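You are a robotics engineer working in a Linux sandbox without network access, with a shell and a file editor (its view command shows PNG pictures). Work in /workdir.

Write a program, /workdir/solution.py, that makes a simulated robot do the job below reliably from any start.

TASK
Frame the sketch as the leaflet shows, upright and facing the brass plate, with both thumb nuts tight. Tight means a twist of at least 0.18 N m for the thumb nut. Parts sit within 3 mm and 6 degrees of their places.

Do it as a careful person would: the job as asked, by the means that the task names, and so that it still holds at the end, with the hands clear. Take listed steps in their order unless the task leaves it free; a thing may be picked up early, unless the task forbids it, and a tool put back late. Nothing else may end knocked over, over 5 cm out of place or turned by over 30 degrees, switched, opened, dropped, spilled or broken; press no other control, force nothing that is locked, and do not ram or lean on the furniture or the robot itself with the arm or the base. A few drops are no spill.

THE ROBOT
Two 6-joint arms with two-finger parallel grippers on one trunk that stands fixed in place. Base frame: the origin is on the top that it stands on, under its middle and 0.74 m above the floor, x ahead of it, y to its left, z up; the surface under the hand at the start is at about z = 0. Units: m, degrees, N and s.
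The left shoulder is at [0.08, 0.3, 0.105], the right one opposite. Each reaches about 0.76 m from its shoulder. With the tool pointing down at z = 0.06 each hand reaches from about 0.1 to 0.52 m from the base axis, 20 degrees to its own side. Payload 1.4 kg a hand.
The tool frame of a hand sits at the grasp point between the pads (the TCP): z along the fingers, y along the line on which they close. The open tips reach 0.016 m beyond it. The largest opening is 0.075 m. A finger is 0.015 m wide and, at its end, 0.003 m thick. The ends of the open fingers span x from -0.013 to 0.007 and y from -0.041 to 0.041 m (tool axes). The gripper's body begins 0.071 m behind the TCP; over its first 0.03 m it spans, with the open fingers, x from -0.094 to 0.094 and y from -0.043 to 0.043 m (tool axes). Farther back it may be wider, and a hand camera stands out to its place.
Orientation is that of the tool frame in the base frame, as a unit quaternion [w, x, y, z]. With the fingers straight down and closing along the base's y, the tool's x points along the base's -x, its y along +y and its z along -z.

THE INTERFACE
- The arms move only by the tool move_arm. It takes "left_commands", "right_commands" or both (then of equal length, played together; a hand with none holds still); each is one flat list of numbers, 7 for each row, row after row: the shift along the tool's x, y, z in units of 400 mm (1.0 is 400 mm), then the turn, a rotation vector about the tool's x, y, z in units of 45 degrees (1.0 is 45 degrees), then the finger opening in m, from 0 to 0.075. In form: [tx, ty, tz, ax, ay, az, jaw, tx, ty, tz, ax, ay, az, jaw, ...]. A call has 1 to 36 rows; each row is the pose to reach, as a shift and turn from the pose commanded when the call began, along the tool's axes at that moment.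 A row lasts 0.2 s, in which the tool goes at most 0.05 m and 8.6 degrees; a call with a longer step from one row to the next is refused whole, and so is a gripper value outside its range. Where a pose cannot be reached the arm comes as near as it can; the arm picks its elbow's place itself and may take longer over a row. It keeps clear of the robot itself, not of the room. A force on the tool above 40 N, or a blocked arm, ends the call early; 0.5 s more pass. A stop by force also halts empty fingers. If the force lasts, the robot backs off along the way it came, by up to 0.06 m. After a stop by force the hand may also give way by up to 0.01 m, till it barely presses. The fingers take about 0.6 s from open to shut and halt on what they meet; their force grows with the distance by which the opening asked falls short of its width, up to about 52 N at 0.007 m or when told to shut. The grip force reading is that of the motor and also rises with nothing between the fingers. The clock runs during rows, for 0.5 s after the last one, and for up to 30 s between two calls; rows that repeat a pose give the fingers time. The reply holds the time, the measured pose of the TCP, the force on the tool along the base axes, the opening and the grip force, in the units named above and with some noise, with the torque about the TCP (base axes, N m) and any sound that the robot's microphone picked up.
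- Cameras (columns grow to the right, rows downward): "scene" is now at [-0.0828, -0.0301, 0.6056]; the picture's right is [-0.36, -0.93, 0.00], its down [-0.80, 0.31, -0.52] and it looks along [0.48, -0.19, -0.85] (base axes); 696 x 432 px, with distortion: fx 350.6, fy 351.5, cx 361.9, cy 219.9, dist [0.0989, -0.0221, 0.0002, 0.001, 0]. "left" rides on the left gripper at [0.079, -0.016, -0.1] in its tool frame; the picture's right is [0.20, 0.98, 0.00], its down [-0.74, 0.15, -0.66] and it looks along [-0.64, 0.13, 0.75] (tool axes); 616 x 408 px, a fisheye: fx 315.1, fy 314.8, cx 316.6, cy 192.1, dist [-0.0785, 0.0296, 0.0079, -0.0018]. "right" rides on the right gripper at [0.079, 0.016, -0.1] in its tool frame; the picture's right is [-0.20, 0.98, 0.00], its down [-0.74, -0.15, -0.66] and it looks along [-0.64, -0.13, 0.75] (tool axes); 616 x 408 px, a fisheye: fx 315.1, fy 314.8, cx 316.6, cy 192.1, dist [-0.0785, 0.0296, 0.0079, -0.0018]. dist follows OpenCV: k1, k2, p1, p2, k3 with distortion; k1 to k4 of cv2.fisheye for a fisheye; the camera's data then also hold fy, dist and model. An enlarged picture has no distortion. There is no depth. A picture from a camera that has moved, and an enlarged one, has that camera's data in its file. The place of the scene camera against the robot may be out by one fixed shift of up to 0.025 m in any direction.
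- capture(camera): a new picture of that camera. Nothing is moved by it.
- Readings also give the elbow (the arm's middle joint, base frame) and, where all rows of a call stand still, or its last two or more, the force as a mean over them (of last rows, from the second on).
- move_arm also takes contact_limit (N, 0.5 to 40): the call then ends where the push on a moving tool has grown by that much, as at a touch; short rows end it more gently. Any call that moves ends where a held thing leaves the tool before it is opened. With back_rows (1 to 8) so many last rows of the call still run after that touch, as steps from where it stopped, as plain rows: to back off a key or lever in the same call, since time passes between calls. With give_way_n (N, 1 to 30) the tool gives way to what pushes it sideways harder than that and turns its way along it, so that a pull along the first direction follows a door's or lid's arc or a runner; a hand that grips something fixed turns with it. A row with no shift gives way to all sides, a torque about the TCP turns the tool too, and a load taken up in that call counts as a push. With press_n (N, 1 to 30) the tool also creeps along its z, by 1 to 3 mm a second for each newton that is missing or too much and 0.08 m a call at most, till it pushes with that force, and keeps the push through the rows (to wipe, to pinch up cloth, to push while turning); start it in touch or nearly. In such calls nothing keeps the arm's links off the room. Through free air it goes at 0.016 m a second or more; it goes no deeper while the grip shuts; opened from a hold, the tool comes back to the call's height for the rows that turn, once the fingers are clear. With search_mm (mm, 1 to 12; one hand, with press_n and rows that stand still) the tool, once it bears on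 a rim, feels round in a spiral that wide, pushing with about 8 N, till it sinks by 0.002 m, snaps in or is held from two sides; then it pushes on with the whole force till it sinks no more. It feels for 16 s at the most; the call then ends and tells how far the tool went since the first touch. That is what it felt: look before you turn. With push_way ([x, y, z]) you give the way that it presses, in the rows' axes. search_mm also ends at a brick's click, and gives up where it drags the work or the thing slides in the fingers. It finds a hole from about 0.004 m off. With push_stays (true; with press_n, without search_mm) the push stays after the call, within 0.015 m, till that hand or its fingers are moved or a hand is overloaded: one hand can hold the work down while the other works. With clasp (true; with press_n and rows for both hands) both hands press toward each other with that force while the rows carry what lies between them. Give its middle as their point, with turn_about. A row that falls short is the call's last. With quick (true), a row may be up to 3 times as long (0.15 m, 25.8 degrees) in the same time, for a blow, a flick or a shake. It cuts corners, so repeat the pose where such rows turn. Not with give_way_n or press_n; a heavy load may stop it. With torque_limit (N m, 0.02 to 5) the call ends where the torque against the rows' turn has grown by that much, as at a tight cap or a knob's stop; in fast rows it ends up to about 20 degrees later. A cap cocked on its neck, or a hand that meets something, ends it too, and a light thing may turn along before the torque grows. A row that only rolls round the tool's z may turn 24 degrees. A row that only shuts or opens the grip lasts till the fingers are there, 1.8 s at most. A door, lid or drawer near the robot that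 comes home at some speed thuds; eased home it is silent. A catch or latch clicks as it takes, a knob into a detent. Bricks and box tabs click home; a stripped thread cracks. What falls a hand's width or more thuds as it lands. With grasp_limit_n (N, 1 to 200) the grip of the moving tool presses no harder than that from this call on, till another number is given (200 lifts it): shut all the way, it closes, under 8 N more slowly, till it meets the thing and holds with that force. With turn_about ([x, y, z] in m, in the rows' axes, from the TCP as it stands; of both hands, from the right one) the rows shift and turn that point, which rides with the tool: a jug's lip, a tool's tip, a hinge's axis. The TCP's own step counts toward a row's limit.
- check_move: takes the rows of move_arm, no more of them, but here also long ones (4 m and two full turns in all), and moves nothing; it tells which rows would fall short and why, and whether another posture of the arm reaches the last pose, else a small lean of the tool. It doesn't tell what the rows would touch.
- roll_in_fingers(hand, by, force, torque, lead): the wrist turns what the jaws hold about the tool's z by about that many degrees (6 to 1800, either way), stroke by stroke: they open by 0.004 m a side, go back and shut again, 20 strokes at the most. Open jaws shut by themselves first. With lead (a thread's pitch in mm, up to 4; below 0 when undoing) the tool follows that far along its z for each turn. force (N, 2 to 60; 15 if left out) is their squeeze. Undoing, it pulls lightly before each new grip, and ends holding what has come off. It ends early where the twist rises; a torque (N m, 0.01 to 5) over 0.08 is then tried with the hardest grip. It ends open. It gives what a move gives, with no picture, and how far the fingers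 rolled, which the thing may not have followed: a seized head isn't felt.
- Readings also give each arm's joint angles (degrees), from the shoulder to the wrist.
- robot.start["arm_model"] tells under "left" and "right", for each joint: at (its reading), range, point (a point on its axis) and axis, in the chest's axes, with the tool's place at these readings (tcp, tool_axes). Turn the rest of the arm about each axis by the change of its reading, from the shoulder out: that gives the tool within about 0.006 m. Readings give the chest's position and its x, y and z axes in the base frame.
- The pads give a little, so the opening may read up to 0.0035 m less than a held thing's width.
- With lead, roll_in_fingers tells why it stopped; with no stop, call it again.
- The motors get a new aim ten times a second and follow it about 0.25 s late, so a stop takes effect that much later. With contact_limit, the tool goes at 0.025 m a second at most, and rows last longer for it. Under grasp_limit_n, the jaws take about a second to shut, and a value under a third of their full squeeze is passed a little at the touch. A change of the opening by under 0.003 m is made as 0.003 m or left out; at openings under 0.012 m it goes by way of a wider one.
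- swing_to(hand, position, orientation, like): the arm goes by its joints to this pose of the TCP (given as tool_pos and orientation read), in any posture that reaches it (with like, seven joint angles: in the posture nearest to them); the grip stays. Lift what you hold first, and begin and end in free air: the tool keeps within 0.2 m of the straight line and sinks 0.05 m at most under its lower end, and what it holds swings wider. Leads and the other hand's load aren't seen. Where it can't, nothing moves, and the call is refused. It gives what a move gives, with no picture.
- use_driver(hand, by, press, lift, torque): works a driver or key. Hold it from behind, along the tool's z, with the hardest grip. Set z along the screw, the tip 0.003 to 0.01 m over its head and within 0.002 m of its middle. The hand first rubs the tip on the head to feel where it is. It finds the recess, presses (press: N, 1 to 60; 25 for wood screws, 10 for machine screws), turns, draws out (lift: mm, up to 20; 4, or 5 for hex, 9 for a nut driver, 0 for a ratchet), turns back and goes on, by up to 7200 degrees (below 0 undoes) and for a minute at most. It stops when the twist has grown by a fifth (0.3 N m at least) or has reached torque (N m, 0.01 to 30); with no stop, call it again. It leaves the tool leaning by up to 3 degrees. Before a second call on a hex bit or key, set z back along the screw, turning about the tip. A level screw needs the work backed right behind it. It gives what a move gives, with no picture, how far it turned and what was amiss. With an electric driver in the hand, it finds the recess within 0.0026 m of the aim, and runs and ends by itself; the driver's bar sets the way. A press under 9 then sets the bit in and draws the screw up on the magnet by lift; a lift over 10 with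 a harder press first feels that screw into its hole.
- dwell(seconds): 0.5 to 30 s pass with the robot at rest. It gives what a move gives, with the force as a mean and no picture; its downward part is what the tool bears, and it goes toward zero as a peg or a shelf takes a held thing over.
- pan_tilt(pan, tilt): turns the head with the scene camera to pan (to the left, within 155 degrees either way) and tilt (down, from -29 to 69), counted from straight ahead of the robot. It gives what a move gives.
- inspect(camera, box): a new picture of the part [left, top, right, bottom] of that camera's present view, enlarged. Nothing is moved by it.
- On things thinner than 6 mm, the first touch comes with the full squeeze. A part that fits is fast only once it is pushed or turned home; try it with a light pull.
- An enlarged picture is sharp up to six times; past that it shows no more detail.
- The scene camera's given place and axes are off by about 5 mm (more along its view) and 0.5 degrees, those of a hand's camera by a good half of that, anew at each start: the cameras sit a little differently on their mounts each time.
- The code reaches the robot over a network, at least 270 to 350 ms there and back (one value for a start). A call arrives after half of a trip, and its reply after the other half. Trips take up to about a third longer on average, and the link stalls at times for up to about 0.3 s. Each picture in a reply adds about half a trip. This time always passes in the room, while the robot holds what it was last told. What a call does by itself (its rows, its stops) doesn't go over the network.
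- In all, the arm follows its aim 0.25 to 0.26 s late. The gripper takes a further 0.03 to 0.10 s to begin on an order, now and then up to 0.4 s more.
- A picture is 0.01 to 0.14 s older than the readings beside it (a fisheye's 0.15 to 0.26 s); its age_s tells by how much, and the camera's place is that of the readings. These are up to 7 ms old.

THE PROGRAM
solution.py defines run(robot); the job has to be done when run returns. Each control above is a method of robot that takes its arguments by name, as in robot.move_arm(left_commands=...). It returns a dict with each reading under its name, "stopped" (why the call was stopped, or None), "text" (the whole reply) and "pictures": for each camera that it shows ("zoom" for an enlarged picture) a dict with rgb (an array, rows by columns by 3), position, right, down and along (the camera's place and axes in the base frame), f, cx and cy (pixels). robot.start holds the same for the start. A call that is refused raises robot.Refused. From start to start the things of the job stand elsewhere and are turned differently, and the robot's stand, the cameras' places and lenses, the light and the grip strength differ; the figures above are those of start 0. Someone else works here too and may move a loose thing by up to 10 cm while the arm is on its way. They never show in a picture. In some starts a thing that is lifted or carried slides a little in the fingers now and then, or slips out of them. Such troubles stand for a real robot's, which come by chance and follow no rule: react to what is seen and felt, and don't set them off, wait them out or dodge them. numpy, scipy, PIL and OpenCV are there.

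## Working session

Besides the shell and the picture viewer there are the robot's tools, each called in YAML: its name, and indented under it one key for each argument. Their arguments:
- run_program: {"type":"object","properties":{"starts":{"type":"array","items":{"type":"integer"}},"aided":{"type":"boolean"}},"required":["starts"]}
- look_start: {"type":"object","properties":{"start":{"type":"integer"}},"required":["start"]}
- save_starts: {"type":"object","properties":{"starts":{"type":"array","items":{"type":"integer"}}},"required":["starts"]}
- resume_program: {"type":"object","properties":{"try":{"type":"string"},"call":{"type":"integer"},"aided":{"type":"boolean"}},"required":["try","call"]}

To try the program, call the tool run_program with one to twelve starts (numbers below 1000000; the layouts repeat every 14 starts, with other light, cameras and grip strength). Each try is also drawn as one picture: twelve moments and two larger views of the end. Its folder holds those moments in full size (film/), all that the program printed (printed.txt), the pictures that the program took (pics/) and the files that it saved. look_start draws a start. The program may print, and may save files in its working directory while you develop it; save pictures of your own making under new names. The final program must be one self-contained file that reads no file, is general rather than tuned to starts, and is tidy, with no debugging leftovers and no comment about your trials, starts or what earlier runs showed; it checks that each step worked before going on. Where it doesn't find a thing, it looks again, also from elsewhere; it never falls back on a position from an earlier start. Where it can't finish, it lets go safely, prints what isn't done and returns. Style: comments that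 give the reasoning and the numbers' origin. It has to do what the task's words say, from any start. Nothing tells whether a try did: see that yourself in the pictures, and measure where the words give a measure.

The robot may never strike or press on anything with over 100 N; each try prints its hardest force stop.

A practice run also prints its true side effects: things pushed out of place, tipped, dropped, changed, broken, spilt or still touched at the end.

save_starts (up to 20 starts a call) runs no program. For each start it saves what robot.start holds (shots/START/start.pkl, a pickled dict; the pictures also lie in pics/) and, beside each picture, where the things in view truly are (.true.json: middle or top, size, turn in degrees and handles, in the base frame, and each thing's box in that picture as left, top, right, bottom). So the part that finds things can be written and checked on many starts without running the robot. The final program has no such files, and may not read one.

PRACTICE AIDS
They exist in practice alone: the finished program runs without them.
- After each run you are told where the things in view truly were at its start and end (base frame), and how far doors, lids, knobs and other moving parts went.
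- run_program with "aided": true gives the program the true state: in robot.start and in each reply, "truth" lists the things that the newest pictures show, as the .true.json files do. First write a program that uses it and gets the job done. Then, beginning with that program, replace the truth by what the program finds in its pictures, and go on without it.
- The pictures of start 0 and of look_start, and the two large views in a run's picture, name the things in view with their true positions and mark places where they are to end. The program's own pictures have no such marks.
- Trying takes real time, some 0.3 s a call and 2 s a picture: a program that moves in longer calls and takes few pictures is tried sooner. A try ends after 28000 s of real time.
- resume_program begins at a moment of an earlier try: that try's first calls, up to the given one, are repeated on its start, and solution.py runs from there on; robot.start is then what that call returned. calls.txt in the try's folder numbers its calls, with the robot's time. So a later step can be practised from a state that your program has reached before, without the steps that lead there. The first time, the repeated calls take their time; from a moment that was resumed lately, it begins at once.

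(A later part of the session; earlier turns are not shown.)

View /workdir/runs/075_start315/film.png

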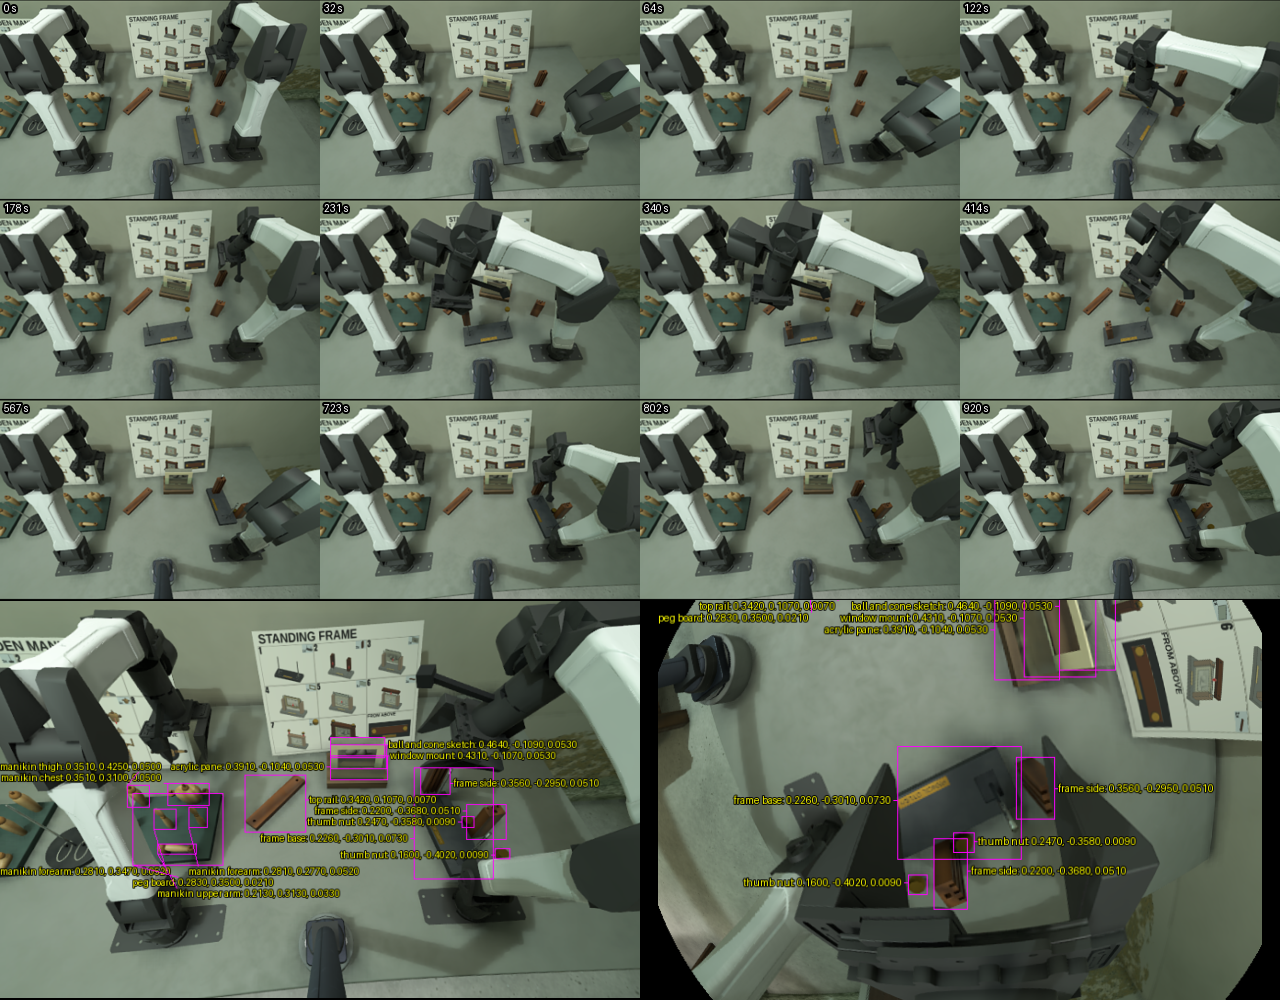

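```bash
cd /workdir && cp solution.py dev/solution_075.py && cp -r src dev/src_bak_ctx6 && wc -l src/* && cat src/90_job*
```

```text
    19 src/00_head.py
   147 src/10_geometry.py
   193 src/20_shapes.py
   169 src/30_belief.py
   290 src/40_pictures.py
   258 src/50_arm.py
   263 src/60_scene.py
   370 src/70_plans.py
   428 src/80_handling.py
   368 src/90_job.py
  2505 total
# ---------------------------------------------------------------- the leaflet's steps

LEAD, NUT_OPENING = 1 * MM, 38 * MM
FREE_TURNS = 5.75   # a nut runs down 6 mm of thread before it bears on the rail
BEARING = 0.15      # N m as read; a nut that runs free shows under 0.1
TIGHT = 0.32        # N m as read: the 0.18 asked for, up to 0.1 for the wrist's own friction, and 0.04 for noise


class Framer(Handler):
    def lower(self, seat, height, **options):
        self.arm.straight(self.tool_for(self.base.pose @ shift(z=height) @ seat), **options)
        log("lowered to", height / MM, fmt(inv(shift(z=height) @ seat) @ self.arm.load.seen_from(self.base)))

    def bring(self, part, seats, rise):
        """Takes the part to above one of the seats, and returns which."""
        arm, goals = self.arm, self.base.pose @ np.array(seats)
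        if arm.load is part:
            best = range_left(arm.tool.readings_for(self.tool_for(shift(z=rise) @ goals))).argmax()
        else:
            best = norm((goals - self.fetch(part, goals, rise)).reshape(-1, 16)).argmin()
        self.target = part, seats[best]
        self.go(self.readings_for(self.tool_for(shift(z=rise + 8 * MM) @ goals[best])))
        return seats[best]

    def enter(self, level, feet, tolerance, depth, *targets, tilt=0.0):
        """Gets the held part's feet, its holes or corners, onto the rods or into the grooves.
        level() is its pose as they just arrive there. Tilted, it enters with one foot after the other."""
        arm, part = self.arm, self.arm.load
        feet = np.array(sorted(feet, key=lambda foot: norm(apply(level(), foot) - arm.foot)))
        # Its first foot keeps 0.7 mm inward, which leaves the second one room when the tilt is gone.
        way = np.sign(feet[0, 0]) * (tilt > 0)
        tilted = pose(p=feet[0] - way * 0.7 * MM * EX) @ spin(1, way * tilt) @ pose(p=-feet[0])

        def offsets():
            return apply(inv(level()) @ part.pose, feet) - feet

        def touching(foot):
            row = np.r_[EZ, np.cross(foot, EZ)][None] / (0.5 * MM)
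            rim = inv(level()) @ self.base.pose
            return lambda M: (apply(rim @ M, [foot])[:, 2] / (0.5 * MM), row)

        self.make_sure(self.base, self.head)
        self.watch(*targets)
        for aside in np.array([(0, 0, 0), (0, 0, 0), EY, -EY, EX, -EX]) * tolerance * 2 * MM:
            self.aim(lambda: level() @ shift(*aside) @ tilted, feet[0], np.array(tolerance) * MM, *targets)
            log("before", offsets().ravel() / MM)
            arm.dip(apply(part.pose, feet), offsets()[:, 2] + depth)
            log("dipped", offsets().ravel() / MM, fmt(inv(level()) @ part.pose))
            self.watch(*targets)
            log("  seen", offsets().ravel() / MM, fmt(inv(level()) @ part.pose))
            if (offsets()[:, 2] < -depth / 2).all() and (norm(offsets()[:, :2]) < 3 * MM).all():
                return
            # A foot that rests on the rim tells its height, and so its distance from the head's camera.
            heights = abs(offsets()[:, 2])
            if heights.min() < depth / 2:
                arm.tool.unsettle()
                self.belief.update(part, self.base, touching(feet[heights.argmin()]))
                log("  touch", offsets().ravel() / MM)
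            arm.straight(self.tool_for(shift(z=HOVER + 2 * MM) @ level() @ tilted))
        raise Trouble(f"the {part.name} doesn't go in")

    def over_rods(self, seat):
        return lambda: self.base.pose @ shift(z=ROD_TOP - seat[2, 3]) @ seat

    def over_grooves(self, seat):
        """The sides have some play, so a sheet goes by their grooves rather than by the base."""
        def level():
            ends = [apply(side.seen_from(self.base), (-5 * MM, seat[1, 3] * side.local[0, 0], 102 * MM))
                    for side in self.sides]
            left, right = sorted(ends, key=lambda end: end[0])
            return self.base.pose @ shift(*(left + right)[:2] / 2, SIDE_TOP) @ spin(2, heading(right - left))
        return level

    def sits(self, part, seat):
        """Looks with both cameras whether the part is in its seat."""
        part.put(self.base, seat, spread((0.7, 0.7, 1.5), (0.4, 0.4, 1.5)))
        seen = [self.look(camera, part, self.base) for camera in (self.arm.camera, self.head)]
        log("seated", seen, fmt(inv(seat) @ part.seen_from(self.base)))
        off = unstep(inv(seat) @ part.seen_from(self.base))
        off[2] = max(off[2], 0)   # it can't be too deep
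        return True in seen and (abs(off) < spread(2.5, 4)).all()

    def press_home(self, seat):
        """Lowers the held part until it rests. Its play on the rod, 0.7 degrees, lets it catch on a rim;
        then it is wiggled in, pressed lightly enough to slide."""
        arm, part, height = self.arm, self.arm.load, 0
        for tilt in np.array([0, 1, 1.5, 2, 2.5]) * DEG:
            if tilt:
                hand = self.tool_for(self.base.pose @ shift(z=height - 1.5 * MM) @ seat)
                angles = np.linspace(0, 4 * np.pi, 36)
                tilts = spin(2, angles) @ spin(0, tilt * np.sin(angles / 4) ** 2) @ spin(2, -angles)
                arm.play(arm.tool.readings_for(pose(p=hand[:3, 3]) @ tilts @ pose(hand[:3, :3])))
                self.base.slide(0.5, 0.3)
            self.lower(seat, -2 * MM, mm_a_row=3)
            self.watch(self.base)
            log("pressed", fmt(inv(seat) @ part.seen_from(self.base)))
            height = (inv(seat) @ part.seen_from(self.base))[2, 3]
            if height < 2.2 * MM:
                return
        raise Trouble(f"the {part.name} doesn't go home")

    def leave(self, seat, width=None):
        """Lets the held part go. If it doesn't sit then, it is taken out again."""
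        part = self.arm.load
        left_at = part.seen_from(self.base)
        self.let_go(self.base, width)
        if self.sits(part, seat) or self.view_from_above(part) and self.sits(part, seat):
            return
        part.put(self.base, left_at, spread(3, 4))
        self.take(part, Carry(0, np.eye(4), self.grip, seat), width)
        raise Trouble(f"the {part.name} didn't sit right")

    def mounted(self, parts, end=0):
        """Those of the parts that are in the frame, at that end of the base."""
        return [part for part in parts if part.found and part.parent is self.base and part.local[0, 3] * end >= 0]

    def place_base(self):
        """Puts the base where the arm reaches every seat well."""
        for part in self.loose:
            self.next_of([part])   # without all of them, there is no point in beginning
        base = self.base
        site, blockers = plan_site(self)
        if site is None:
            raise Trouble("there is no good place to build the frame")
        for part in blockers:
            self.put_aside(part, base.shape, [site])
        if np.allclose(site, base.pose, atol=2 * MM):
            return
        haul = plan_haul(self, site, self.picks(base))
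        if haul is None:
            return self.set_down(self.fetch(base, [site], base.lift))
        carry, way, blockers = haul
        for side in blockers:
            self.put_aside(side, base.shape, way)
        self.move(base, carry)

    def fit_side(self, end):
        if self.mounted(self.sides, end):
            return
        seat = self.bring(self.next_of(self.sides), [SIDE_SEATS[end]], SIDE_RISE)
        self.enter(self.over_rods(seat), [HOLE_X * EX], (0.8, 0.8, 2), 8 * MM, self.base)
        for height in (0.07, 0.015):
            self.lower(seat, height)
            self.check_hold()
        self.press_home(seat)
        self.leave(seat)

    def fit_sheet(self, sheet, seat):
        if self.mounted([sheet]):
            return
        self.bring(self.next_of([sheet]), [seat], SHEET_RISE)
        self.enter(self.over_grooves(seat), np.outer((-70 * MM, 70 * MM), EX), (0.8, 0.4, 2), 9 * MM,
                   *self.sides, self.base, tilt=3.5 * DEG)
        self.lower(seat, 0.06)
        self.check_hold()
        # Only the fingers' thin ends fit between two sheets, and there is no room to open them far.
        self.lower(seat, 5 * MM)
        self.leave(seat, 7 * MM)

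    def fit_rail(self):
        if self.mounted([self.rail]):
            return
        seat = self.bring(self.next_of([self.rail]), [RAIL_SEAT @ twin for twin in self.rail.shape.twins], RAIL_RISE)
        self.enter(self.over_rods(seat), np.outer((-ROD_X, ROD_X), EX), (0.8, 0.7, 2), 8 * MM,
                   self.base, *self.sides, tilt=2 * DEG)
        self.press_home(seat)
        self.leave(seat)

    def start_nut(self, end):
        """The nut slides 6 mm down the rod before its thread takes."""
        if self.mounted(self.nuts, end):
            return
        nut = self.next_of(self.nuts)
        seat = self.bring(nut, [NUT_SEATS[end] @ twin for twin in nut.shape.twins], NUT_RISE)
        self.enter(self.over_rods(seat), [np.zeros(3)], (0.6, 0.6, 2), 6 * MM, self.base, self.rail)
        self.let_go(self.base)
        nut.put(self.base, shift(z=6 * MM) @ NUT_SEATS[end], spread((0.4, 0.4, 1.5), (0.5, 0.5, 0)))
        nut.turns = 0.0
        self.make_sure(nut)
        log("nut on", fmt(nut.seen_from(self.base)))

    def hands_on(self, nut, angles, above=2 * MM):
        """The tool's poses on a nut that is on its rod, turned to these headings. The pads creep down
        by up to 2 mm under a push, and fingertips that rubbed on the rail would feel like a tight nut."""
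        (x, _, z), base = nut.seen_from(self.base)[:3, 3], self.base.pose
        return base @ shift(np.sign(x) * ROD_X, 0, z + above) @ spin(2, angles - heading(base[:3, 0])) @ NUT_GRIPS[0].pose

    def longest_stroke(self, nut):
        """Its first and last angle, clockwise from above."""
        arm = self.arm
        angles = heading(nut.pose[:3, 3] - arm.foot) + np.arange(85, -86, -5) * DEG
        q = arm.tool.readings_for(self.hands_on(nut, angles))
        gaps = Room.now(self, without=[nut, self.rail, self.base]).clearance(q, NUT_OPENING)
        fine = (range_left(q) > 2 * DEG) & (gaps > 4 * MM)
        strokes = [list(group) for ok, group in itertools.groupby(range(len(q)), fine.__getitem__) if ok]
        stroke = max(strokes, key=len, default=[])
        if len(stroke) < 8:
            raise Trouble("there is no room to turn the thumb nut")
        log("stroke", 5 * len(stroke) - 5)
        return angles[stroke[0]], angles[stroke[-1]]

    def turn_about(self, nut, start, stop, push=0.0, **options):
        """Turns the hand about the rod, and pushes down on it with so many newtons. Returns the twist."""
        arm = self.arm
        angles = np.linspace(start, stop, int(abs(stop - start) / (7 * DEG)) + 2)[1:]
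        path = arm.tool.readings_for(self.hands_on(nut, angles))
        arm.follow(path - push * arm.point_slopes(nut.pose[:3, 3])[2] / STIFFNESS, **options)
        log("  turned", round((start - stop) / DEG), round(nut.turns, 2), arm.reply["right_torque"], arm.reply["right_contact_force"], arm.width)
        return arm.reply["right_torque"][2]

    def tighten_nut(self, end):
        """Turns the nut stroke by stroke about its rod, and feels for the twist."""
        self.start_nut(end)   # in case it has come off
        arm, base, nut, self.target = self.arm, self.base, self.mounted(self.nuts, end)[0], None
        first, last = self.longest_stroke(nut)
        angle, twists, stood = (first + last) / 2, [0.0], base.pose
        self.choose_opening(NUT_OPENING)
        self.go(self.readings_for(self.hands_on(nut, angle, 0.025)))
        self.make_sure(nut)
        arm.straight(self.hands_on(nut, angle))

        def tight():
            """The twist comes and goes as the pads ride over the knurl, so the two highest readings count."""
            return sum(sorted(twists)[-2:]) > 2 * TIGHT

        def in_vain():
            """Once the nut bears on the rail, the twist grows by 0.1 N m with each step, unless something turns along."""
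            turned_along = abs(heading((inv(stood) @ base.pose)[:3, 0])) > 6 * DEG
            return turned_along or sum(twist > BEARING for twist in twists) > 7 or len(twists) > 150

        while not tight() and not in_vain():
            self.turn_about(nut, angle, first)
            base.slide(0.3, 0.2)
            nut.loosen(spread((0, 0, 0.3), 0))
            self.look(arm.camera, nut, self.rail)
            log("nut", fmt(nut.seen_from(base)), fmt(inv(self.hands_on(nut, first)) @ arm.tool.pose))
            arm.set_jaw(0)
            if abs(arm.width - 0.0245) > 3 * MM:
                raise Trouble("the fingers missed the thumb nut")
            angle = first if self.setbacks else np.clip(first - 2 * np.pi * (FREE_TURNS - nut.turns), last, first)
            if angle < first:
                self.turn_about(nut, first, angle, 1, torque_limit=0.2)
            while angle > last + 4 * DEG and not tight() and not in_vain():   # the rest goes in short steps
                start, angle = angle, max(angle - 10 * DEG, last)
                # The push keeps the frame from turning along on the table: 10 N hold 0.25 N m, and 18 N hold 0.36.
                twists.append(self.turn_about(nut, start, angle, 18 + self.setbacks if twists[-1] > BEARING else 10))
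                if twists[-1] > BEARING:
                    base.loosen(spread((0.7, 0.7, 0), (0, 0, 4)), shift(end * ROD_X))
                    self.look(self.head, base, self.rail)
            self.turn_about(nut, angle, angle)
            nut.turns += (first - angle) / (2 * np.pi)
            nut.local = shift(z=-LEAD * (first - angle) / (2 * np.pi)) @ nut.local
            arm.set_jaw(NUT_OPENING)
        arm.rise(0.03)
        base.slide(1.5, 1.5)
        self.make_sure(base, self.head)
        if not tight():
            raise Trouble("the thumb nut doesn't get tight")
        if not self.sits(nut, NUT_SEATS[end]) and nut.turns < FREE_TURNS - 2:
            raise Unfinished("a thumb nut is tight before it is down")

    # -- setbacks

    def back_off(self):
        """Lifts the hand clear. A part that has left it is in its seat, or else has to be searched for."""
        arm, part = self.arm, self.arm.load
        if part is self.base and arm.width > 1 * MM:
            return self.lay_down()
        if part is not None and arm.width > 1 * MM:
            frame = self.base.corners() if self.base.found else part.corners() + 1
            height = ROD_TOP + 0.012 if cdist(part.corners()[:, :2], frame[:, :2]).min() < 0.08 else part.lift
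            return arm.rise(max(height - part.corners()[:, 2].min(), 1 * MM))
        part, seat = self.target or (None, None)
        if part is not None and self.base.found and norm((inv(seat) @ part.seen_from(self.base))[:2, 3]) < 0.01:
            part.put(self.base, seat)
        for other in self.parts():
            if other.parent is arm.tool:
                other.parent = None
        arm.load = None
        arm.set_jaw(max(arm.jaw, arm.width + 5 * MM))
        arm.rise(0.06)
        if part is not None and self.mounted([part]) and not self.sits(part, shift(z=6 * MM * (part in self.nuts)) @ seat):
            part.parent = None
        self.find_sheets()

    def free_hand(self, sheets_too):
        part = self.arm.load
        if part is not None and (sheets_too or part not in self.sheets):
            self.take_stock()
            self.check_hold()
            self.return_sheet() if part in self.sheets else self.put_back()
        if self.arm.hand == "left":
            self.change_arms()

    def return_sheet(self):
        sheet = self.arm.load
        slot = self.slot_of(sheet) @ spin(0, 2 * DEG)
        self.go(self.readings_for(self.tool_for(self.rack.pose @ shift(z=0.03) @ slot)))
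        self.enter(lambda: self.rack.pose @ shift(z=19 * MM) @ slot, np.outer((-70 * MM, 70 * MM), EX), (0.8, 0.4, 2),
                   12 * MM, self.rack, tilt=2 * DEG)
        self.let_go(self.rack)
        self.expect_in_rack(sheet)

    def attempt(self, step, *arguments):
        for self.setbacks in range(8):
            try:
                if self.setbacks:
                    self.back_off()
                self.target = None
                self.free_hand(sheets_too=self.setbacks == 3)
                self.take_stock()
                if self.arm.load is None:
                    self.tidy_up()
                return step(*arguments)
            except Trouble as trouble:
                print(f"{trouble}; trying again")
                log("TROUBLE", trouble)
        raise Unfinished("too many setbacks")

    def lay_down(self):
        """For a part whose hold is in doubt: lowers it until it touches something, and lets it go there."""
        arm, part = self.arm, self.arm.load
        drop = max(part.corners()[:, 2].min(), 0) + 3 * MM
        path = arm.tool.readings_for(np.array([shift(z=-z) @ arm.tool.pose for z in np.linspace(0, drop, 20)]))
        with contextlib.suppress(Stopped):
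            arm.follow(path, contact_limit=20)   # above what the joints' friction shows
        self.let_go(self.table)
        part.parent = None

    def withdraw(self):
        """Ends with empty hands, well above everything."""
        for self.setbacks in range(5):
            try:
                if self.arm.load is not None and self.setbacks > 2:
                    self.lay_down()
                elif self.arm.load is not None or self.setbacks:
                    self.back_off()
                self.free_hand(sheets_too=True)
                return self.go(self.lookout(0))
            except Trouble as trouble:
                print(trouble)

    def begin(self):
        """The first picture gives the table's colour. Then the hand goes up, before anything is known."""
        self.snap(self.head)
        self.arm.glide(self.arm.q - np.array([0, 30, 0, 0, 0, 0]) * DEG)
        self.attempt(self.set_bounds)

    def steps(self):
        """In the leaflet's order. The base's end -1 is the far one, which is easier done first."""
        return [("base", self.place_base), ("first side", self.fit_side, -1), ("second side", self.fit_side, 1),
                *[(sheet.name, self.fit_sheet, sheet, seat) for sheet, seat in zip(self.sheets, SHEET_SEATS)],
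                ("top rail", self.fit_rail),
                ("first thumb nut", self.start_nut, -1), ("tightening it", self.tighten_nut, -1),
                ("second thumb nut", self.start_nut, 1), ("tightening it", self.tighten_nut, 1)]


def run(robot):
    framer = Framer(robot)
    steps = framer.steps()
    try:
        framer.begin()
        while steps:
            framer.attempt(*steps[0][1:])
            steps.pop(0)
    except (Trouble, Unfinished) as reason:
        print(f"Stopped: {reason}. Not done:", ", ".join(name for name, *_ in steps))
    framer.withdraw()
```

```bash
cd /workdir && cat dev/v; awk '$2>330 && $2<600' runs/075_start315/calls.txt | awk '{printf "%s:%d:%s ", $1, $2, substr($4,1,4)}' | fold -w 200; echo; ls runs/075_start315/pics | grep png | wc -l
```

```text
#!/usr/bin/env python
# montage of overlay files matching patterns in a run: v RUN cols size pat...
import sys,glob,cv2; sys.path.insert(0,'/workdir/dev')
from viz import sheet
r=sorted(glob.glob('/workdir/runs/'+sys.argv[1]+'*'))[-1]; cols=int(sys.argv[2]); w=int(sys.argv[3]); ims=[]
for p in sys.argv[4:]:
    for f in sorted(glob.glob(r+'/ov/'+p+'*') or glob.glob(r+'/'+p+'*.png')or glob.glob(r+'/'+p+'*.jpg')):
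        im=cv2.imread(f)[:,:,::-1].copy(); cv2.putText(im,f.split('/')[-1][:-4],(4,18),0,.6,(255,255,0),2); ims.append(im)
sheet(ims[-cols*4:],'/tmp/a.png',cols,w,int(w*.8)); print(len(ims))
149:338:move 150:339:move 151:341:move 152:342:insp 153:343:insp 154:344:insp 155:344:insp 156:345:insp 157:346:insp 158:354:move 159:362:move 160:368:move 161:371:move 162:372:move 163:373:capt 164:3
74:capt 165:377:move 166:377:capt 167:381:move 168:381:capt 169:384:move 170:385:capt 171:388:move 172:388:capt 173:389:capt 174:391:insp 175:408:move 176:414:move 177:418:move 178:418:insp 179:423:mo
ve 180:423:insp 181:426:move 182:429:move 183:430:insp 184:444:move 185:446:move 186:446:insp 187:452:move 188:454:move 189:458:move 190:458:insp 191:460:chec 192:460:chec 193:460:chec 194:461:chec 19
5:461:chec 196:462:chec 197:462:chec 198:462:chec 199:463:chec 200:463:chec 201:464:chec 202:464:chec 203:464:chec 204:465:chec 205:465:chec 206:465:chec 207:466:chec 208:466:chec 209:467:chec 210:467
:chec 211:467:chec 212:468:chec 213:468:chec 214:468:chec 215:469:chec 216:469:chec 217:470:chec 218:470:chec 219:470:chec 220:471:chec 221:471:chec 222:472:chec 223:472:chec 224:472:chec 225:473:chec
 226:473:chec 227:473:chec 228:474:chec 229:474:chec 230:475:chec 231:475:chec 232:475:chec 233:476:chec 234:476:chec 235:477:chec 236:477:chec 237:477:chec 238:478:chec 239:478:chec 240:479:chec 241:
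479:chec 242:479:chec 243:480:chec 244:480:chec 245:480:chec 246:481:chec 247:481:chec 248:482:chec 249:482:chec 250:482:chec 251:483:chec 252:483:chec 253:484:chec 254:484:chec 255:484:chec 256:485:c
hec 257:485:chec 258:485:chec 259:486:chec 260:486:chec 261:487:chec 262:487:chec 263:487:chec 264:488:chec 265:488:chec 266:488:chec 267:489:chec 268:489:chec 269:490:chec 270:490:chec 271:490:chec 2
72:491:chec 273:491:chec 274:491:chec 275:492:chec 276:492:chec 277:497:move 278:497:insp 279:498:insp 280:501:move 281:505:move 282:506:insp 283:507:insp 284:508:insp 285:509:insp 286:510:insp 287:51
1:insp 288:511:insp 289:512:insp 290:517:move 291:520:move 292:521:capt 293:522:insp 294:523:capt 295:526:move 296:526:capt 297:529:move 298:530:capt 299:533:move 300:533:capt 301:537:move 302:537:cap
t 303:538:capt 304:539:insp 305:547:move 306:548:insp 307:560:move 308:564:move 309:566:move 310:567:capt 311:568:capt 312:571:move 313:571:capt 314:574:move 315:575:capt 316:578:move 317:578:capt 318
:581:move 319:582:capt 320:583:capt 321:588:move 322:588:insp 323:594:chec 324:594:chec 325:595:chec 326:595:chec 327:595:chec 328:596:chec 329:596:chec 330:597:chec 331:597:chec 332:597:chec 333:598:
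chec 334:598:chec 335:598:chec 336:599:chec 337:599:chec 
163
```

```bash
cd /workdir && cat src/80_handling.py
```

```text
# ---------------------------------------------------------------- finding and handling the parts

class Unfinished(Exception):
    """The job can't go on."""


HOVER = 4 * MM   # the rocking stays within this


class Handler(Scene):
    LOOKOUT_TURNS = np.array([-90, -55, -20, 15, 50])   # the pictures overlap by half

    @staticmethod
    def lookout(turn):
        """The posture in which the hand's camera looks straight down from 0.37 m, well above everything."""
        return np.array([turn, -20, 100, 86, -20, 100]) * DEG

    def go(self, goal):
        """To these readings by a clear way."""
        arm = self.arm
        arm.find_aim()
        held = arm.load and arm.load.seen_from(arm.tool)
        way = Room.now(self, berth=0).route(arm.q, goal, arm.jaw if arm.load is None else arm.width, arm.load, held)
        if way is None:
            raise Trouble("no clear way for the arm")
        if arm.load is not self.base:
            return arm.glide(*way)
        # If the base slides down its rod it drags on the table unfelt, so it is looked at every few centimetres.
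        for start, stop in zip([arm.q, *way], way):
            corners = apply(arm.tool.frames(np.linspace(start, stop, 9))[:, 6] @ held, arm.load.shape.corners())
            for q in np.linspace(start, stop, int(norm(np.diff(corners, axis=0)).sum(0).max() / 0.07) + 2)[1:]:
                arm.glide(q)
                self.check_hold()

    def go_up(self):
        self.go(self.lookout(np.clip(self.arm.q[0] / DEG, min(self.LOOKOUT_TURNS), max(self.LOOKOUT_TURNS))))

    def choose_opening(self, width):
        """The fingers go to it as the next move begins, so they first leave what they would catch on the way."""
        arm = self.arm
        swept = arm.fingers(np.linspace(arm.width, width, 6))
        log("opening", arm.width, width, Room.now(self, berth=0).gaps(*swept).min() / MM)
        if abs(width - arm.jaw) > 1 * MM and Room.now(self, berth=0).gaps(*swept).min() < 6 * MM:
            self.go_up()
        arm.jaw = width

    def survey(self, turns):
        """Looks the table over with both cameras and finds the parts that aren't known."""
        arm, pictures = self.arm, []
        self.go_up()   # above what isn't known
        arm.jaw = 4 * MM   # shut fingers hide the least
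        for turn in sorted(turns, reverse=bool(arm.q[0] > 0)):
            arm.glide(self.lookout(turn))
            if turn in (min(turns), max(turns)):
                pictures.append(self.overview(self.head))
                self.find([self.base, self.rail], pictures, [self.head], 1)
            pictures.append(self.overview(arm.camera))
        # Each part that is found takes its colour out of the search for the others.
        self.find(self.loose, pictures, [self.head], 1)
        self.find(self.loose, pictures, [self.head, arm.camera], 4)

    def set_bounds(self):
        if not (self.base.found and self.rack.found):
            raise Trouble("the base or the rack isn't to be seen")
        self.bounds = np.array([0, 0.13])
        for part in self.parts():
            self.widen_bounds(part)

    def widen_bounds(self, part):
        self.bounds = np.maximum(self.bounds, part.corners()[:, :2].max(0) + (0.015, 0.06))

    def take_stock(self):
        """Someone may have moved a thing. Whatever isn't in its place is searched for."""
        for part in [part for part in self.loose if part.parent is self.table]:
            if self.well_in_view(self.head, part, 0.4) and not self.still_there(self.head, part):
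                part.parent = None
        if self.base.found + self.rack.found == 1:
            self.find([self.base, self.rack], [self.overview(self.head)], [self.head], 2)
        for turns in (self.LOOKOUT_TURNS, self.LOOKOUT_TURNS + 17):
            if self.arm.load is None and not all(part.found for part in self.loose):
                self.survey(turns)

    def still_there(self, camera, part):
        """Looks for the part where it was, and then a little wider."""
        for wider in (False, True):
            if wider and part.parent is self.table:
                part.slide(5, 5)
            if self.look(camera, part) is not False:
                return True
        return False

    def find(self, parts, pictures, cameras, tries):
        """What is mounted on a base that has gone missing is found with that."""
        for part in [part for part in parts if part.parent is None]:
            for (_, spot, rests), camera in itertools.product(self.candidates(part, pictures)[:tries], cameras):
                part.put(self.table, [*self.bedded(part, spot @ rests[0]), spot @ rests[0]][0])
                if (camera is self.head or self.view_from_above(part)) and self.confirm(part, spot, rests, camera):
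                    self.widen_bounds(part)
                    if part is self.rack:
                        self.find_sheets()
                    break
                part.parent = None

    def find_sheets(self):
        """The rack's front is the long side toward the robot."""
        rack = self.rack
        if rack.found and rack.pose[:2, 1] @ rack.pose[:2, 3] < 0:
            rack.hand_to(self.table, twin=spin(2, np.pi))
        for sheet in self.sheets:
            if sheet.parent in (None, rack):
                self.expect_in_rack(sheet)

    def slot_of(self, sheet):
        """The sketch has the back slot and the pane the front one."""
        return shift(0, (1 - self.sheets.index(sheet)) * SLOT_PITCH, SLOT_FLOOR)

    def expect_in_rack(self, sheet):
        sheet.put(self.rack, self.slot_of(sheet) @ spin(0, -3 * DEG), spread((1, 0.7, 0.2), (3.5, 0.1, 0.4)))

    def view_from_above(self, part):
        """Brings the hand's camera to where it sees the part."""
        arm = self.arm
        middle = apply(part.pose, part.shape.middle)
        # What lies ahead of the fingers, or to a side of that, is in the clear part of the picture.
        turn, lean, sway = np.mgrid[0:360:15, -45:31:15, -40:41:20].reshape(3, -1) * DEG
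        aimed = pose(p=middle) @ spin(2, turn) @ spin(1, lean) @ spin(0, sway) @ DOWN
        offsets = np.array(list(itertools.product([0], (0, -0.07, 0.07), (-0.09, -0.115, -0.14, -0.165, -0.2))))
        views = np.concatenate([aimed @ shift(*offset) for offset in offsets])
        q, eyes = arm.tool.readings_for(views), (views @ arm.camera.local)[:, :3, 3]
        costs = abs(norm((eyes - middle)[:, :2]) - 0.11) * 20 + norm(q - arm.q) / 3
        costs += np.repeat(abs(offsets[:, 1]), len(aimed)) * 10
        high = views[:, 2, 3] > 0.135   # above a side that hasn't been found yet
        room = Room.now(self, berth=0.005)
        order = np.array(sorted(np.nonzero(high & (range_left(q) > 3 * DEG))[0], key=costs.__getitem__)[:1200], int)
        for i in order[room.clearance(q[order], arm.jaw) > 0.025] if len(order) else ():
            blocked = any(behind_boxes(apply(inv(M), [middle]), apply(inv(M), eyes[i]), other.shape.hull)[0]
                          for other, M in room.places.items() if other is not part)
            if not blocked and not behind_balls(middle[None], eyes[i], np.c_[arm.balls(q[i], arm.jaw)][-8:])[0]:
                self.go(q[i])
                return True
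        return False

    # -- taking and moving

    def tool_for(self, M):
        """The tool's pose that gives the held part the pose M."""
        return M @ self.arm.tool.seen_from(self.arm.load)

    def readings_for(self, M):
        q = self.arm.tool.readings_for(M)
        if range_left(q) < -1 * DEG:
            raise Trouble("a pose is out of reach")
        return np.clip(q, Q_LOW, Q_HIGH)

    def make_sure(self, part, camera=None):
        if self.still_there(camera or self.arm.camera, part):
            return
        if part.parent is self.base:   # it may have gone with the base, or show better from the head
            self.make_sure(self.base, self.head)
            if self.look(self.head, part):
                return
        (self.rack if part.parent is self.rack else part).parent = None
        raise Trouble(f"the {part.name} isn't where it was")

    def reach_for(self, part, grip, opening=None):
        """Brings the open fingers down round the part."""
        arm, tool = self.arm, self.arm.tool
        self.choose_opening(opening or grip.opening)

        def above():
            return shift(z=part.lift) @ pose((self.stance(part) @ grip.pose)[:3, :3], (part.pose @ grip.pose)[:3, 3])

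        self.go(self.readings_for(above()))
        self.make_sure(part)
        if abs((inv(above()) @ tool.pose)[1, 3]) > 3 * MM:
            arm.straight(above())
        arm.straight(self.stance(part) @ grip.pose)
        log("down", fmt(inv(self.stance(part) @ grip.pose) @ tool.pose))
        self.make_sure(part)
        if norm((inv(self.stance(part) @ grip.pose) @ tool.pose)[:3, 3]) > 8 * MM:
            raise Trouble(f"the fingers didn't get down to the {part.name}")

    def shut_on(self, part, grip):
        arm = self.arm
        arm.set_jaw(0)
        log("width", arm.width, arm.reply["right_grasp_force"])
        if not -4.5 * MM < arm.width - grip.width < 3 * MM or arm.width < 1 * MM:
            raise Trouble(f"the fingers missed the {part.name}")

    def take(self, part, carry, opening=None):
        """Grips the part and lifts it."""
        arm, grip = self.arm, carry.grip
        part.hand_to(part.parent, carry.twin)
        self.reach_for(part, grip, opening)
        part.hand_to(arm.tool, inv(part.pose) @ self.stance(part))
        self.shut_on(part, grip)
        arm.load, self.grip = part, grip
        self.squeeze(part, grip)
        arm.straight(shift(z=part.lift) @ arm.tool.pose)
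        self.check_hold()

    def squeeze(self, part, grip):
        """The pads centre the part and turn it flat against them."""
        slopes = (adjoint(inv(grip.pose)) / spread(0.3, 0.5)[:, None])[[1, 3, 5]]
        part.loosen(spread(2, 2.5))
        self.belief.update(part, self.arm.tool, lambda M: (slopes @ unstep(grip.pose @ M), slopes))

    def check_hold(self, *others):
        """Measures anew how the part lies in the fingers, since it may slide along the pads at any time."""
        arm, part, grip = self.arm, self.arm.load, self.grip
        for slide in (1, 3):
            part.loosen(spread((2.5 * slide, 0.1, 2.5 * slide), (0.15, 1.5 * slide, 0.15)), arm.tool.seen_from(part))
            # It can swing about the line on which the fingers close, and the base about the rod that it hangs by.
            part.loosen(spread(0, 3 * slide * (EZ if part is self.base else 0)), shift(*grip.pose[:3, 3]))
            if self.look(arm.camera, part, *others) is not False:
                if part is self.base and norm((part.seen_from(arm.tool) @ grip.pose)[:3, 3]) > 0.02:
                    raise Trouble("the base has slid down in the fingers")
                return
        for angle in [*sorted(range(-120, 121, 15), key=abs), 0] if part is not self.base else ():
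            part.put(arm.tool, spin(1, angle * DEG) @ inv(grip.pose), spread(1, 1))
            part.loosen(spread((8, 0, 8), (0, 6, 0)), arm.tool.seen_from(part))
            if self.look(arm.camera, part):
                break
        raise Trouble(f"the {part.name} isn't in the fingers as it was")

    def watch(self, *targets):
        """Measures the held part and what it is to go into, from the hand and from the head."""
        self.check_hold(*targets)
        self.look(self.head, self.arm.load, *targets)

    def aim(self, part_pose, point, tolerance, *targets):
        """Holds the part so that a dip takes it through the pose part_pose(), with its point within the tolerance."""
        arm, part = self.arm, self.arm.load

        def goal():
            q = self.readings_for(self.tool_for(part_pose()))
            q[1] += HOVER / arm.point_slopes(apply(part_pose(), point))[2, 1]
            return q, arm.tool.frames(q)[6] @ part.seen_from(arm.tool)

        def miss():
            return apply(inv(goal()[1]) @ part.pose, point) - point

        def aimed(slack):
            turn = unstep(inv(goal()[1]) @ part.pose)[3:]
            return (abs(miss()) < slack * tolerance).all(), (abs(turn) < slack * np.array([0.6, 0.8, 0.3]) * DEG).all()

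        for _ in range(5):
            for _ in range(4):
                if aimed(1)[1]:
                    # The wrist is left as it is, and the big joints alone bring the point to its place.
                    change = np.linalg.solve(arm.point_slopes(apply(part.pose, point))[:, :3], -part.pose[:3, :3] @ miss())
                    arm.settle(arm.q + np.r_[change, 0, 0, 0], joints=3)
                else:
                    arm.settle(goal()[0])
                log("  settled", miss() / MM, fmt(inv(goal()[1]) @ part.pose), arm.trim / DEG)
                if all(aimed(1)):
                    break
            self.watch(*targets)
            log("  watched", miss() / MM, fmt(inv(goal()[1]) @ part.pose), np.sqrt(np.diag(part.doubt(targets[0]))) / spread(1, 1))
            if all(aimed(1.4)):
                return

    def let_go(self, parent, width=None):
        """Opens the fingers and draws them straight up, until their tips are a centimetre above the part."""
        arm, part = self.arm, self.arm.load
        part.hand_to(parent)
        arm.load = None
        arm.set_jaw(width or self.grip.opening)
        centres, radii = arm.fingers(arm.width)
        arm.rise(max(part.lift, part.corners()[:, 2].max() + 0.01 - (centres[:, 2] - radii).min()))

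    def set_down(self, goal):
        """Puts the held part on the table."""
        arm, part = self.arm, self.arm.load
        self.go(self.readings_for(self.tool_for(shift(z=part.lift) @ goal)))
        self.check_hold()
        arm.straight(self.tool_for(shift(z=-2 * MM) @ goal), mm_a_row=4)
        log("on spot", fmt(inv(goal) @ part.pose))
        self.let_go(self.table)
        spot = on_table(*apply(part.pose, part.shape.middle)[:2], heading((part.pose @ inv(goal))[:3, 0]))
        part.put(self.table, spot @ part.rest(goal))
        part.slide(2, 2)
        # A nut is quick to tip over.
        if part in self.nuts and not self.confirm(part, shift(*spot[:2, 3]), part.shape.rests[0], arm.camera):
            part.parent = None
            raise Trouble("the thumb nut has rolled away")
        self.make_sure(part)

    def picks(self, part, without=()):
        """The pick_costs for a part where it is. Near its foot, the robot is asked whether it would go there."""
        # The fingertips may come as near to what the part lies on as to the table.
        sunk = {other: shift(z=-6 * MM) @ other.pose for other in self.supports(part) if self.perched(part)}
        cramped, tight, roomy = (pick_costs(Room.now(self, berth=berth).changed(sunk, without), part, self.stance(part))
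                                 for berth in (-0.012, 0.002, 0.035))
        costs = np.minimum(tight, cramped + 4)
        inward = (self.arm.foot - part.pose[:3, 3]) * (1, 1, 0)
        stance = shift(*inward / norm(inward) * 3 * MM) @ self.stance(part)   # with some room for errors
        doubtful = sorted(zip(*np.nonzero(np.isfinite(costs) & ~np.isfinite(roomy))), key=costs.__getitem__)
        for n, (twin, grip) in enumerate(doubtful):
            hand = stance @ part.shape.twins[twin] @ part.grips[grip].pose
            fine = n < 80 and self.arm.would_reach([shift(z=part.lift) @ hand, hand], part.grips[grip].opening)
            costs[twin, grip] += 1 if fine else np.inf
        log("asked", part.name, len(doubtful), sum(np.isfinite(costs[i]) for i in doubtful), costs.min())
        # After a setback, chance helps to choose another way.
        return costs + np.random.default_rng(self.setbacks).uniform(0, self.setbacks, costs.shape)

    def move(self, part, carry):
        self.take(part, carry)
        self.set_down(carry.goal)

    def put_aside(self, part, shape, poses):
        """Puts the part where it leaves room for that shape at those poses."""
        kept_free = {Part(Belief(), "", shape): shift(z=-M[2, 3]) @ M for M in poses}
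        carry = plan_stopover(Room.now(self).changed(kept_free), part, self.picks(part))
        if carry is None:
            raise Trouble(f"the {part.name} can't be put aside")
        self.move(part, carry)

    def put_back(self):
        """Frees the hand, on the nearest spot that suits its grip."""
        part, room = self.arm.load, Room.now(self)
        for rest in itertools.chain(*part.shape.rests):
            spots, _ = free_spots(room, part, rest)
            q = self.arm.tool.readings_for(self.tool_for(np.array([spots, shift(z=part.lift) @ spots])))
            for i in [i for i in np.nonzero(range_left(q).min(0) > 2 * DEG)[0] if norm(q[1, i] - self.arm.q) < 2.5][:40]:
                if room.clearance(q[:, i], self.grip.opening, table=6 * MM).min() > 5 * MM:
                    return self.set_down(spots[i])
        raise Trouble(f"there is no place for the {part.name}")

    def drag_frame(self, goal):
        """Slides the base over the table to that pose, with what is mounted on it."""
        arm, base = self.arm, self.base
        cost, handle, grip = plan_drag(Room.now(self, berth=0.005), goal @ inv(base.pose))
        log("drag", cost, fmt(inv(base.pose) @ goal))
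        if not np.isfinite(cost):
            raise Trouble("the frame can't be moved")
        self.reach_for(handle, grip)
        self.shut_on(handle, grip)
        held = base.seen_from(arm.tool)
        arm.tug(goal @ inv(held))
        reached = arm.tool.pose @ held
        log("dragged", fmt(inv(goal) @ reached))
        base.put(self.table, on_table(*reached[:2, 3], heading(reached[:3, 0])))
        base.slide(6, 4)
        arm.set_jaw(grip.opening)
        arm.rise(handle.lift)
        self.make_sure(handle)
        self.make_sure(base, self.head)

    def way_back(self):
        return [] if self.site is None else between(self.base.pose, self.site, np.linspace(0, 1, 4))

    def tidy_up(self):
        """What has fallen onto another part or into the frame's way goes to a free spot, and the frame to its site."""
        for part in [part for part in (self.rail, *self.sides, *self.nuts) if part.parent is self.table]:
            if self.perched(part) or any(gap_to_base(part, M) < 0.01 for M in self.way_back()):
                if not np.isfinite(self.picks(part).min()):
                    return self.make_reachable(part)
                self.put_aside(part, self.base.shape, self.way_back())
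        if self.site is not None:
            site, self.site = self.site, None
            self.drag_frame(site)

    def next_of(self, parts):
        """The easiest to take of those that aren't in the frame."""
        left = [part for part in parts if part.found and part.parent is not self.base]
        if not left or not self.base.found:
            raise Trouble(f"the {(self.base if left else parts[0]).name} isn't to be seen")
        return min(left, key=lambda part: self.picks(part).min()) if len(left) > 1 else left[0]

    def make_reachable(self, part):
        """Clears away what is in the hand's way, or has the left arm bring the part nearer."""
        others = [other for other in (self.rail, *self.sides, *self.nuts)
                  if other.parent is self.table and other is not part]
        for other in sorted(others, key=lambda other: norm(other.pose[:3, 3] - part.pose[:3, 3]))[:2]:
            if self.picks(part, without=[other]).min() < self.picks(part).min() and np.isfinite(self.picks(other).min()):
                return self.put_aside(other, other.shape, [other.pose])
        if part in self.sheets:
            raise Trouble(f"the {part.name} is out of reach")
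        frame = [other for other in self.parts() if self.base in (other, other.parent)]
        leans = gap_to_base(part, self.base.pose) < 0.012
        if part is not self.base and (leans or self.picks(part, without=frame).min() < self.picks(part).min()):
            motion = plan_retreat(Room.now(self, berth=0.005), part)
            if motion is not None:
                self.site = self.base.pose if self.site is None else self.site
                self.drag_frame(motion @ self.base.pose)
                if leans and self.view_from_above(part):
                    self.make_sure(part)
                self.put_aside(part, self.base.shape, self.way_back())
                return self.tidy_up()
        self.go(self.lookout(-55))
        later = Room.now(self)
        self.change_arms()
        self.go(self.lookout(-30))
        self.look(self.arm.camera, part)
        carry = plan_stopover(Room.now(self), part, self.picks(part), later=later)
        if carry is None:
            raise Trouble(f"the {part.name} is out of reach")
        self.move(part, carry)
        self.change_arms()

    def change_arms(self):
        if self.arm.hand == "left":
            self.go(self.lookout(30))
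        self.arm, self.idle_arm = self.idle_arm, self.arm

    def fetch(self, part, goals, rise):
        """Takes the part so that it can be lowered onto one of the goals, which is returned.
        Where no grip suits both places, it is put down on the way and taken anew."""
        for _ in range(5):
            room = Room.now(self)
            # The fingers are meant to come near the sheets that are in the frame.
            framed = [sheet for sheet in self.sheets if sheet.parent is self.base]
            picks, places = self.picks(part), grip_costs(room.changed({}, framed), part, goals, rise)
            places += [10 * (abs(grip.lean) > 60) for grip in part.grips]   # the hand's camera would look past the goal
            carry = best_carry(part, picks, places, goals)
            stopover = plan_stopover(room, part, picks, places) if carry.cost > 5 and part not in self.sheets else None
            log("plan", carry.cost, fmt(carry.grip.pose), stopover and (stopover.cost, fmt(stopover.grip.pose), fmt(stopover.goal)))
            if np.isfinite(carry.cost) and (stopover is None or carry.cost < stopover.cost + 2):
                self.take(part, carry)
                return carry.goal
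            if not np.isfinite(places).any():
                break
            if stopover is None:
                self.make_reachable(part)
            else:
                self.move(part, stopover)
        raise Trouble(f"the {part.name} can't be taken so that it fits")
```

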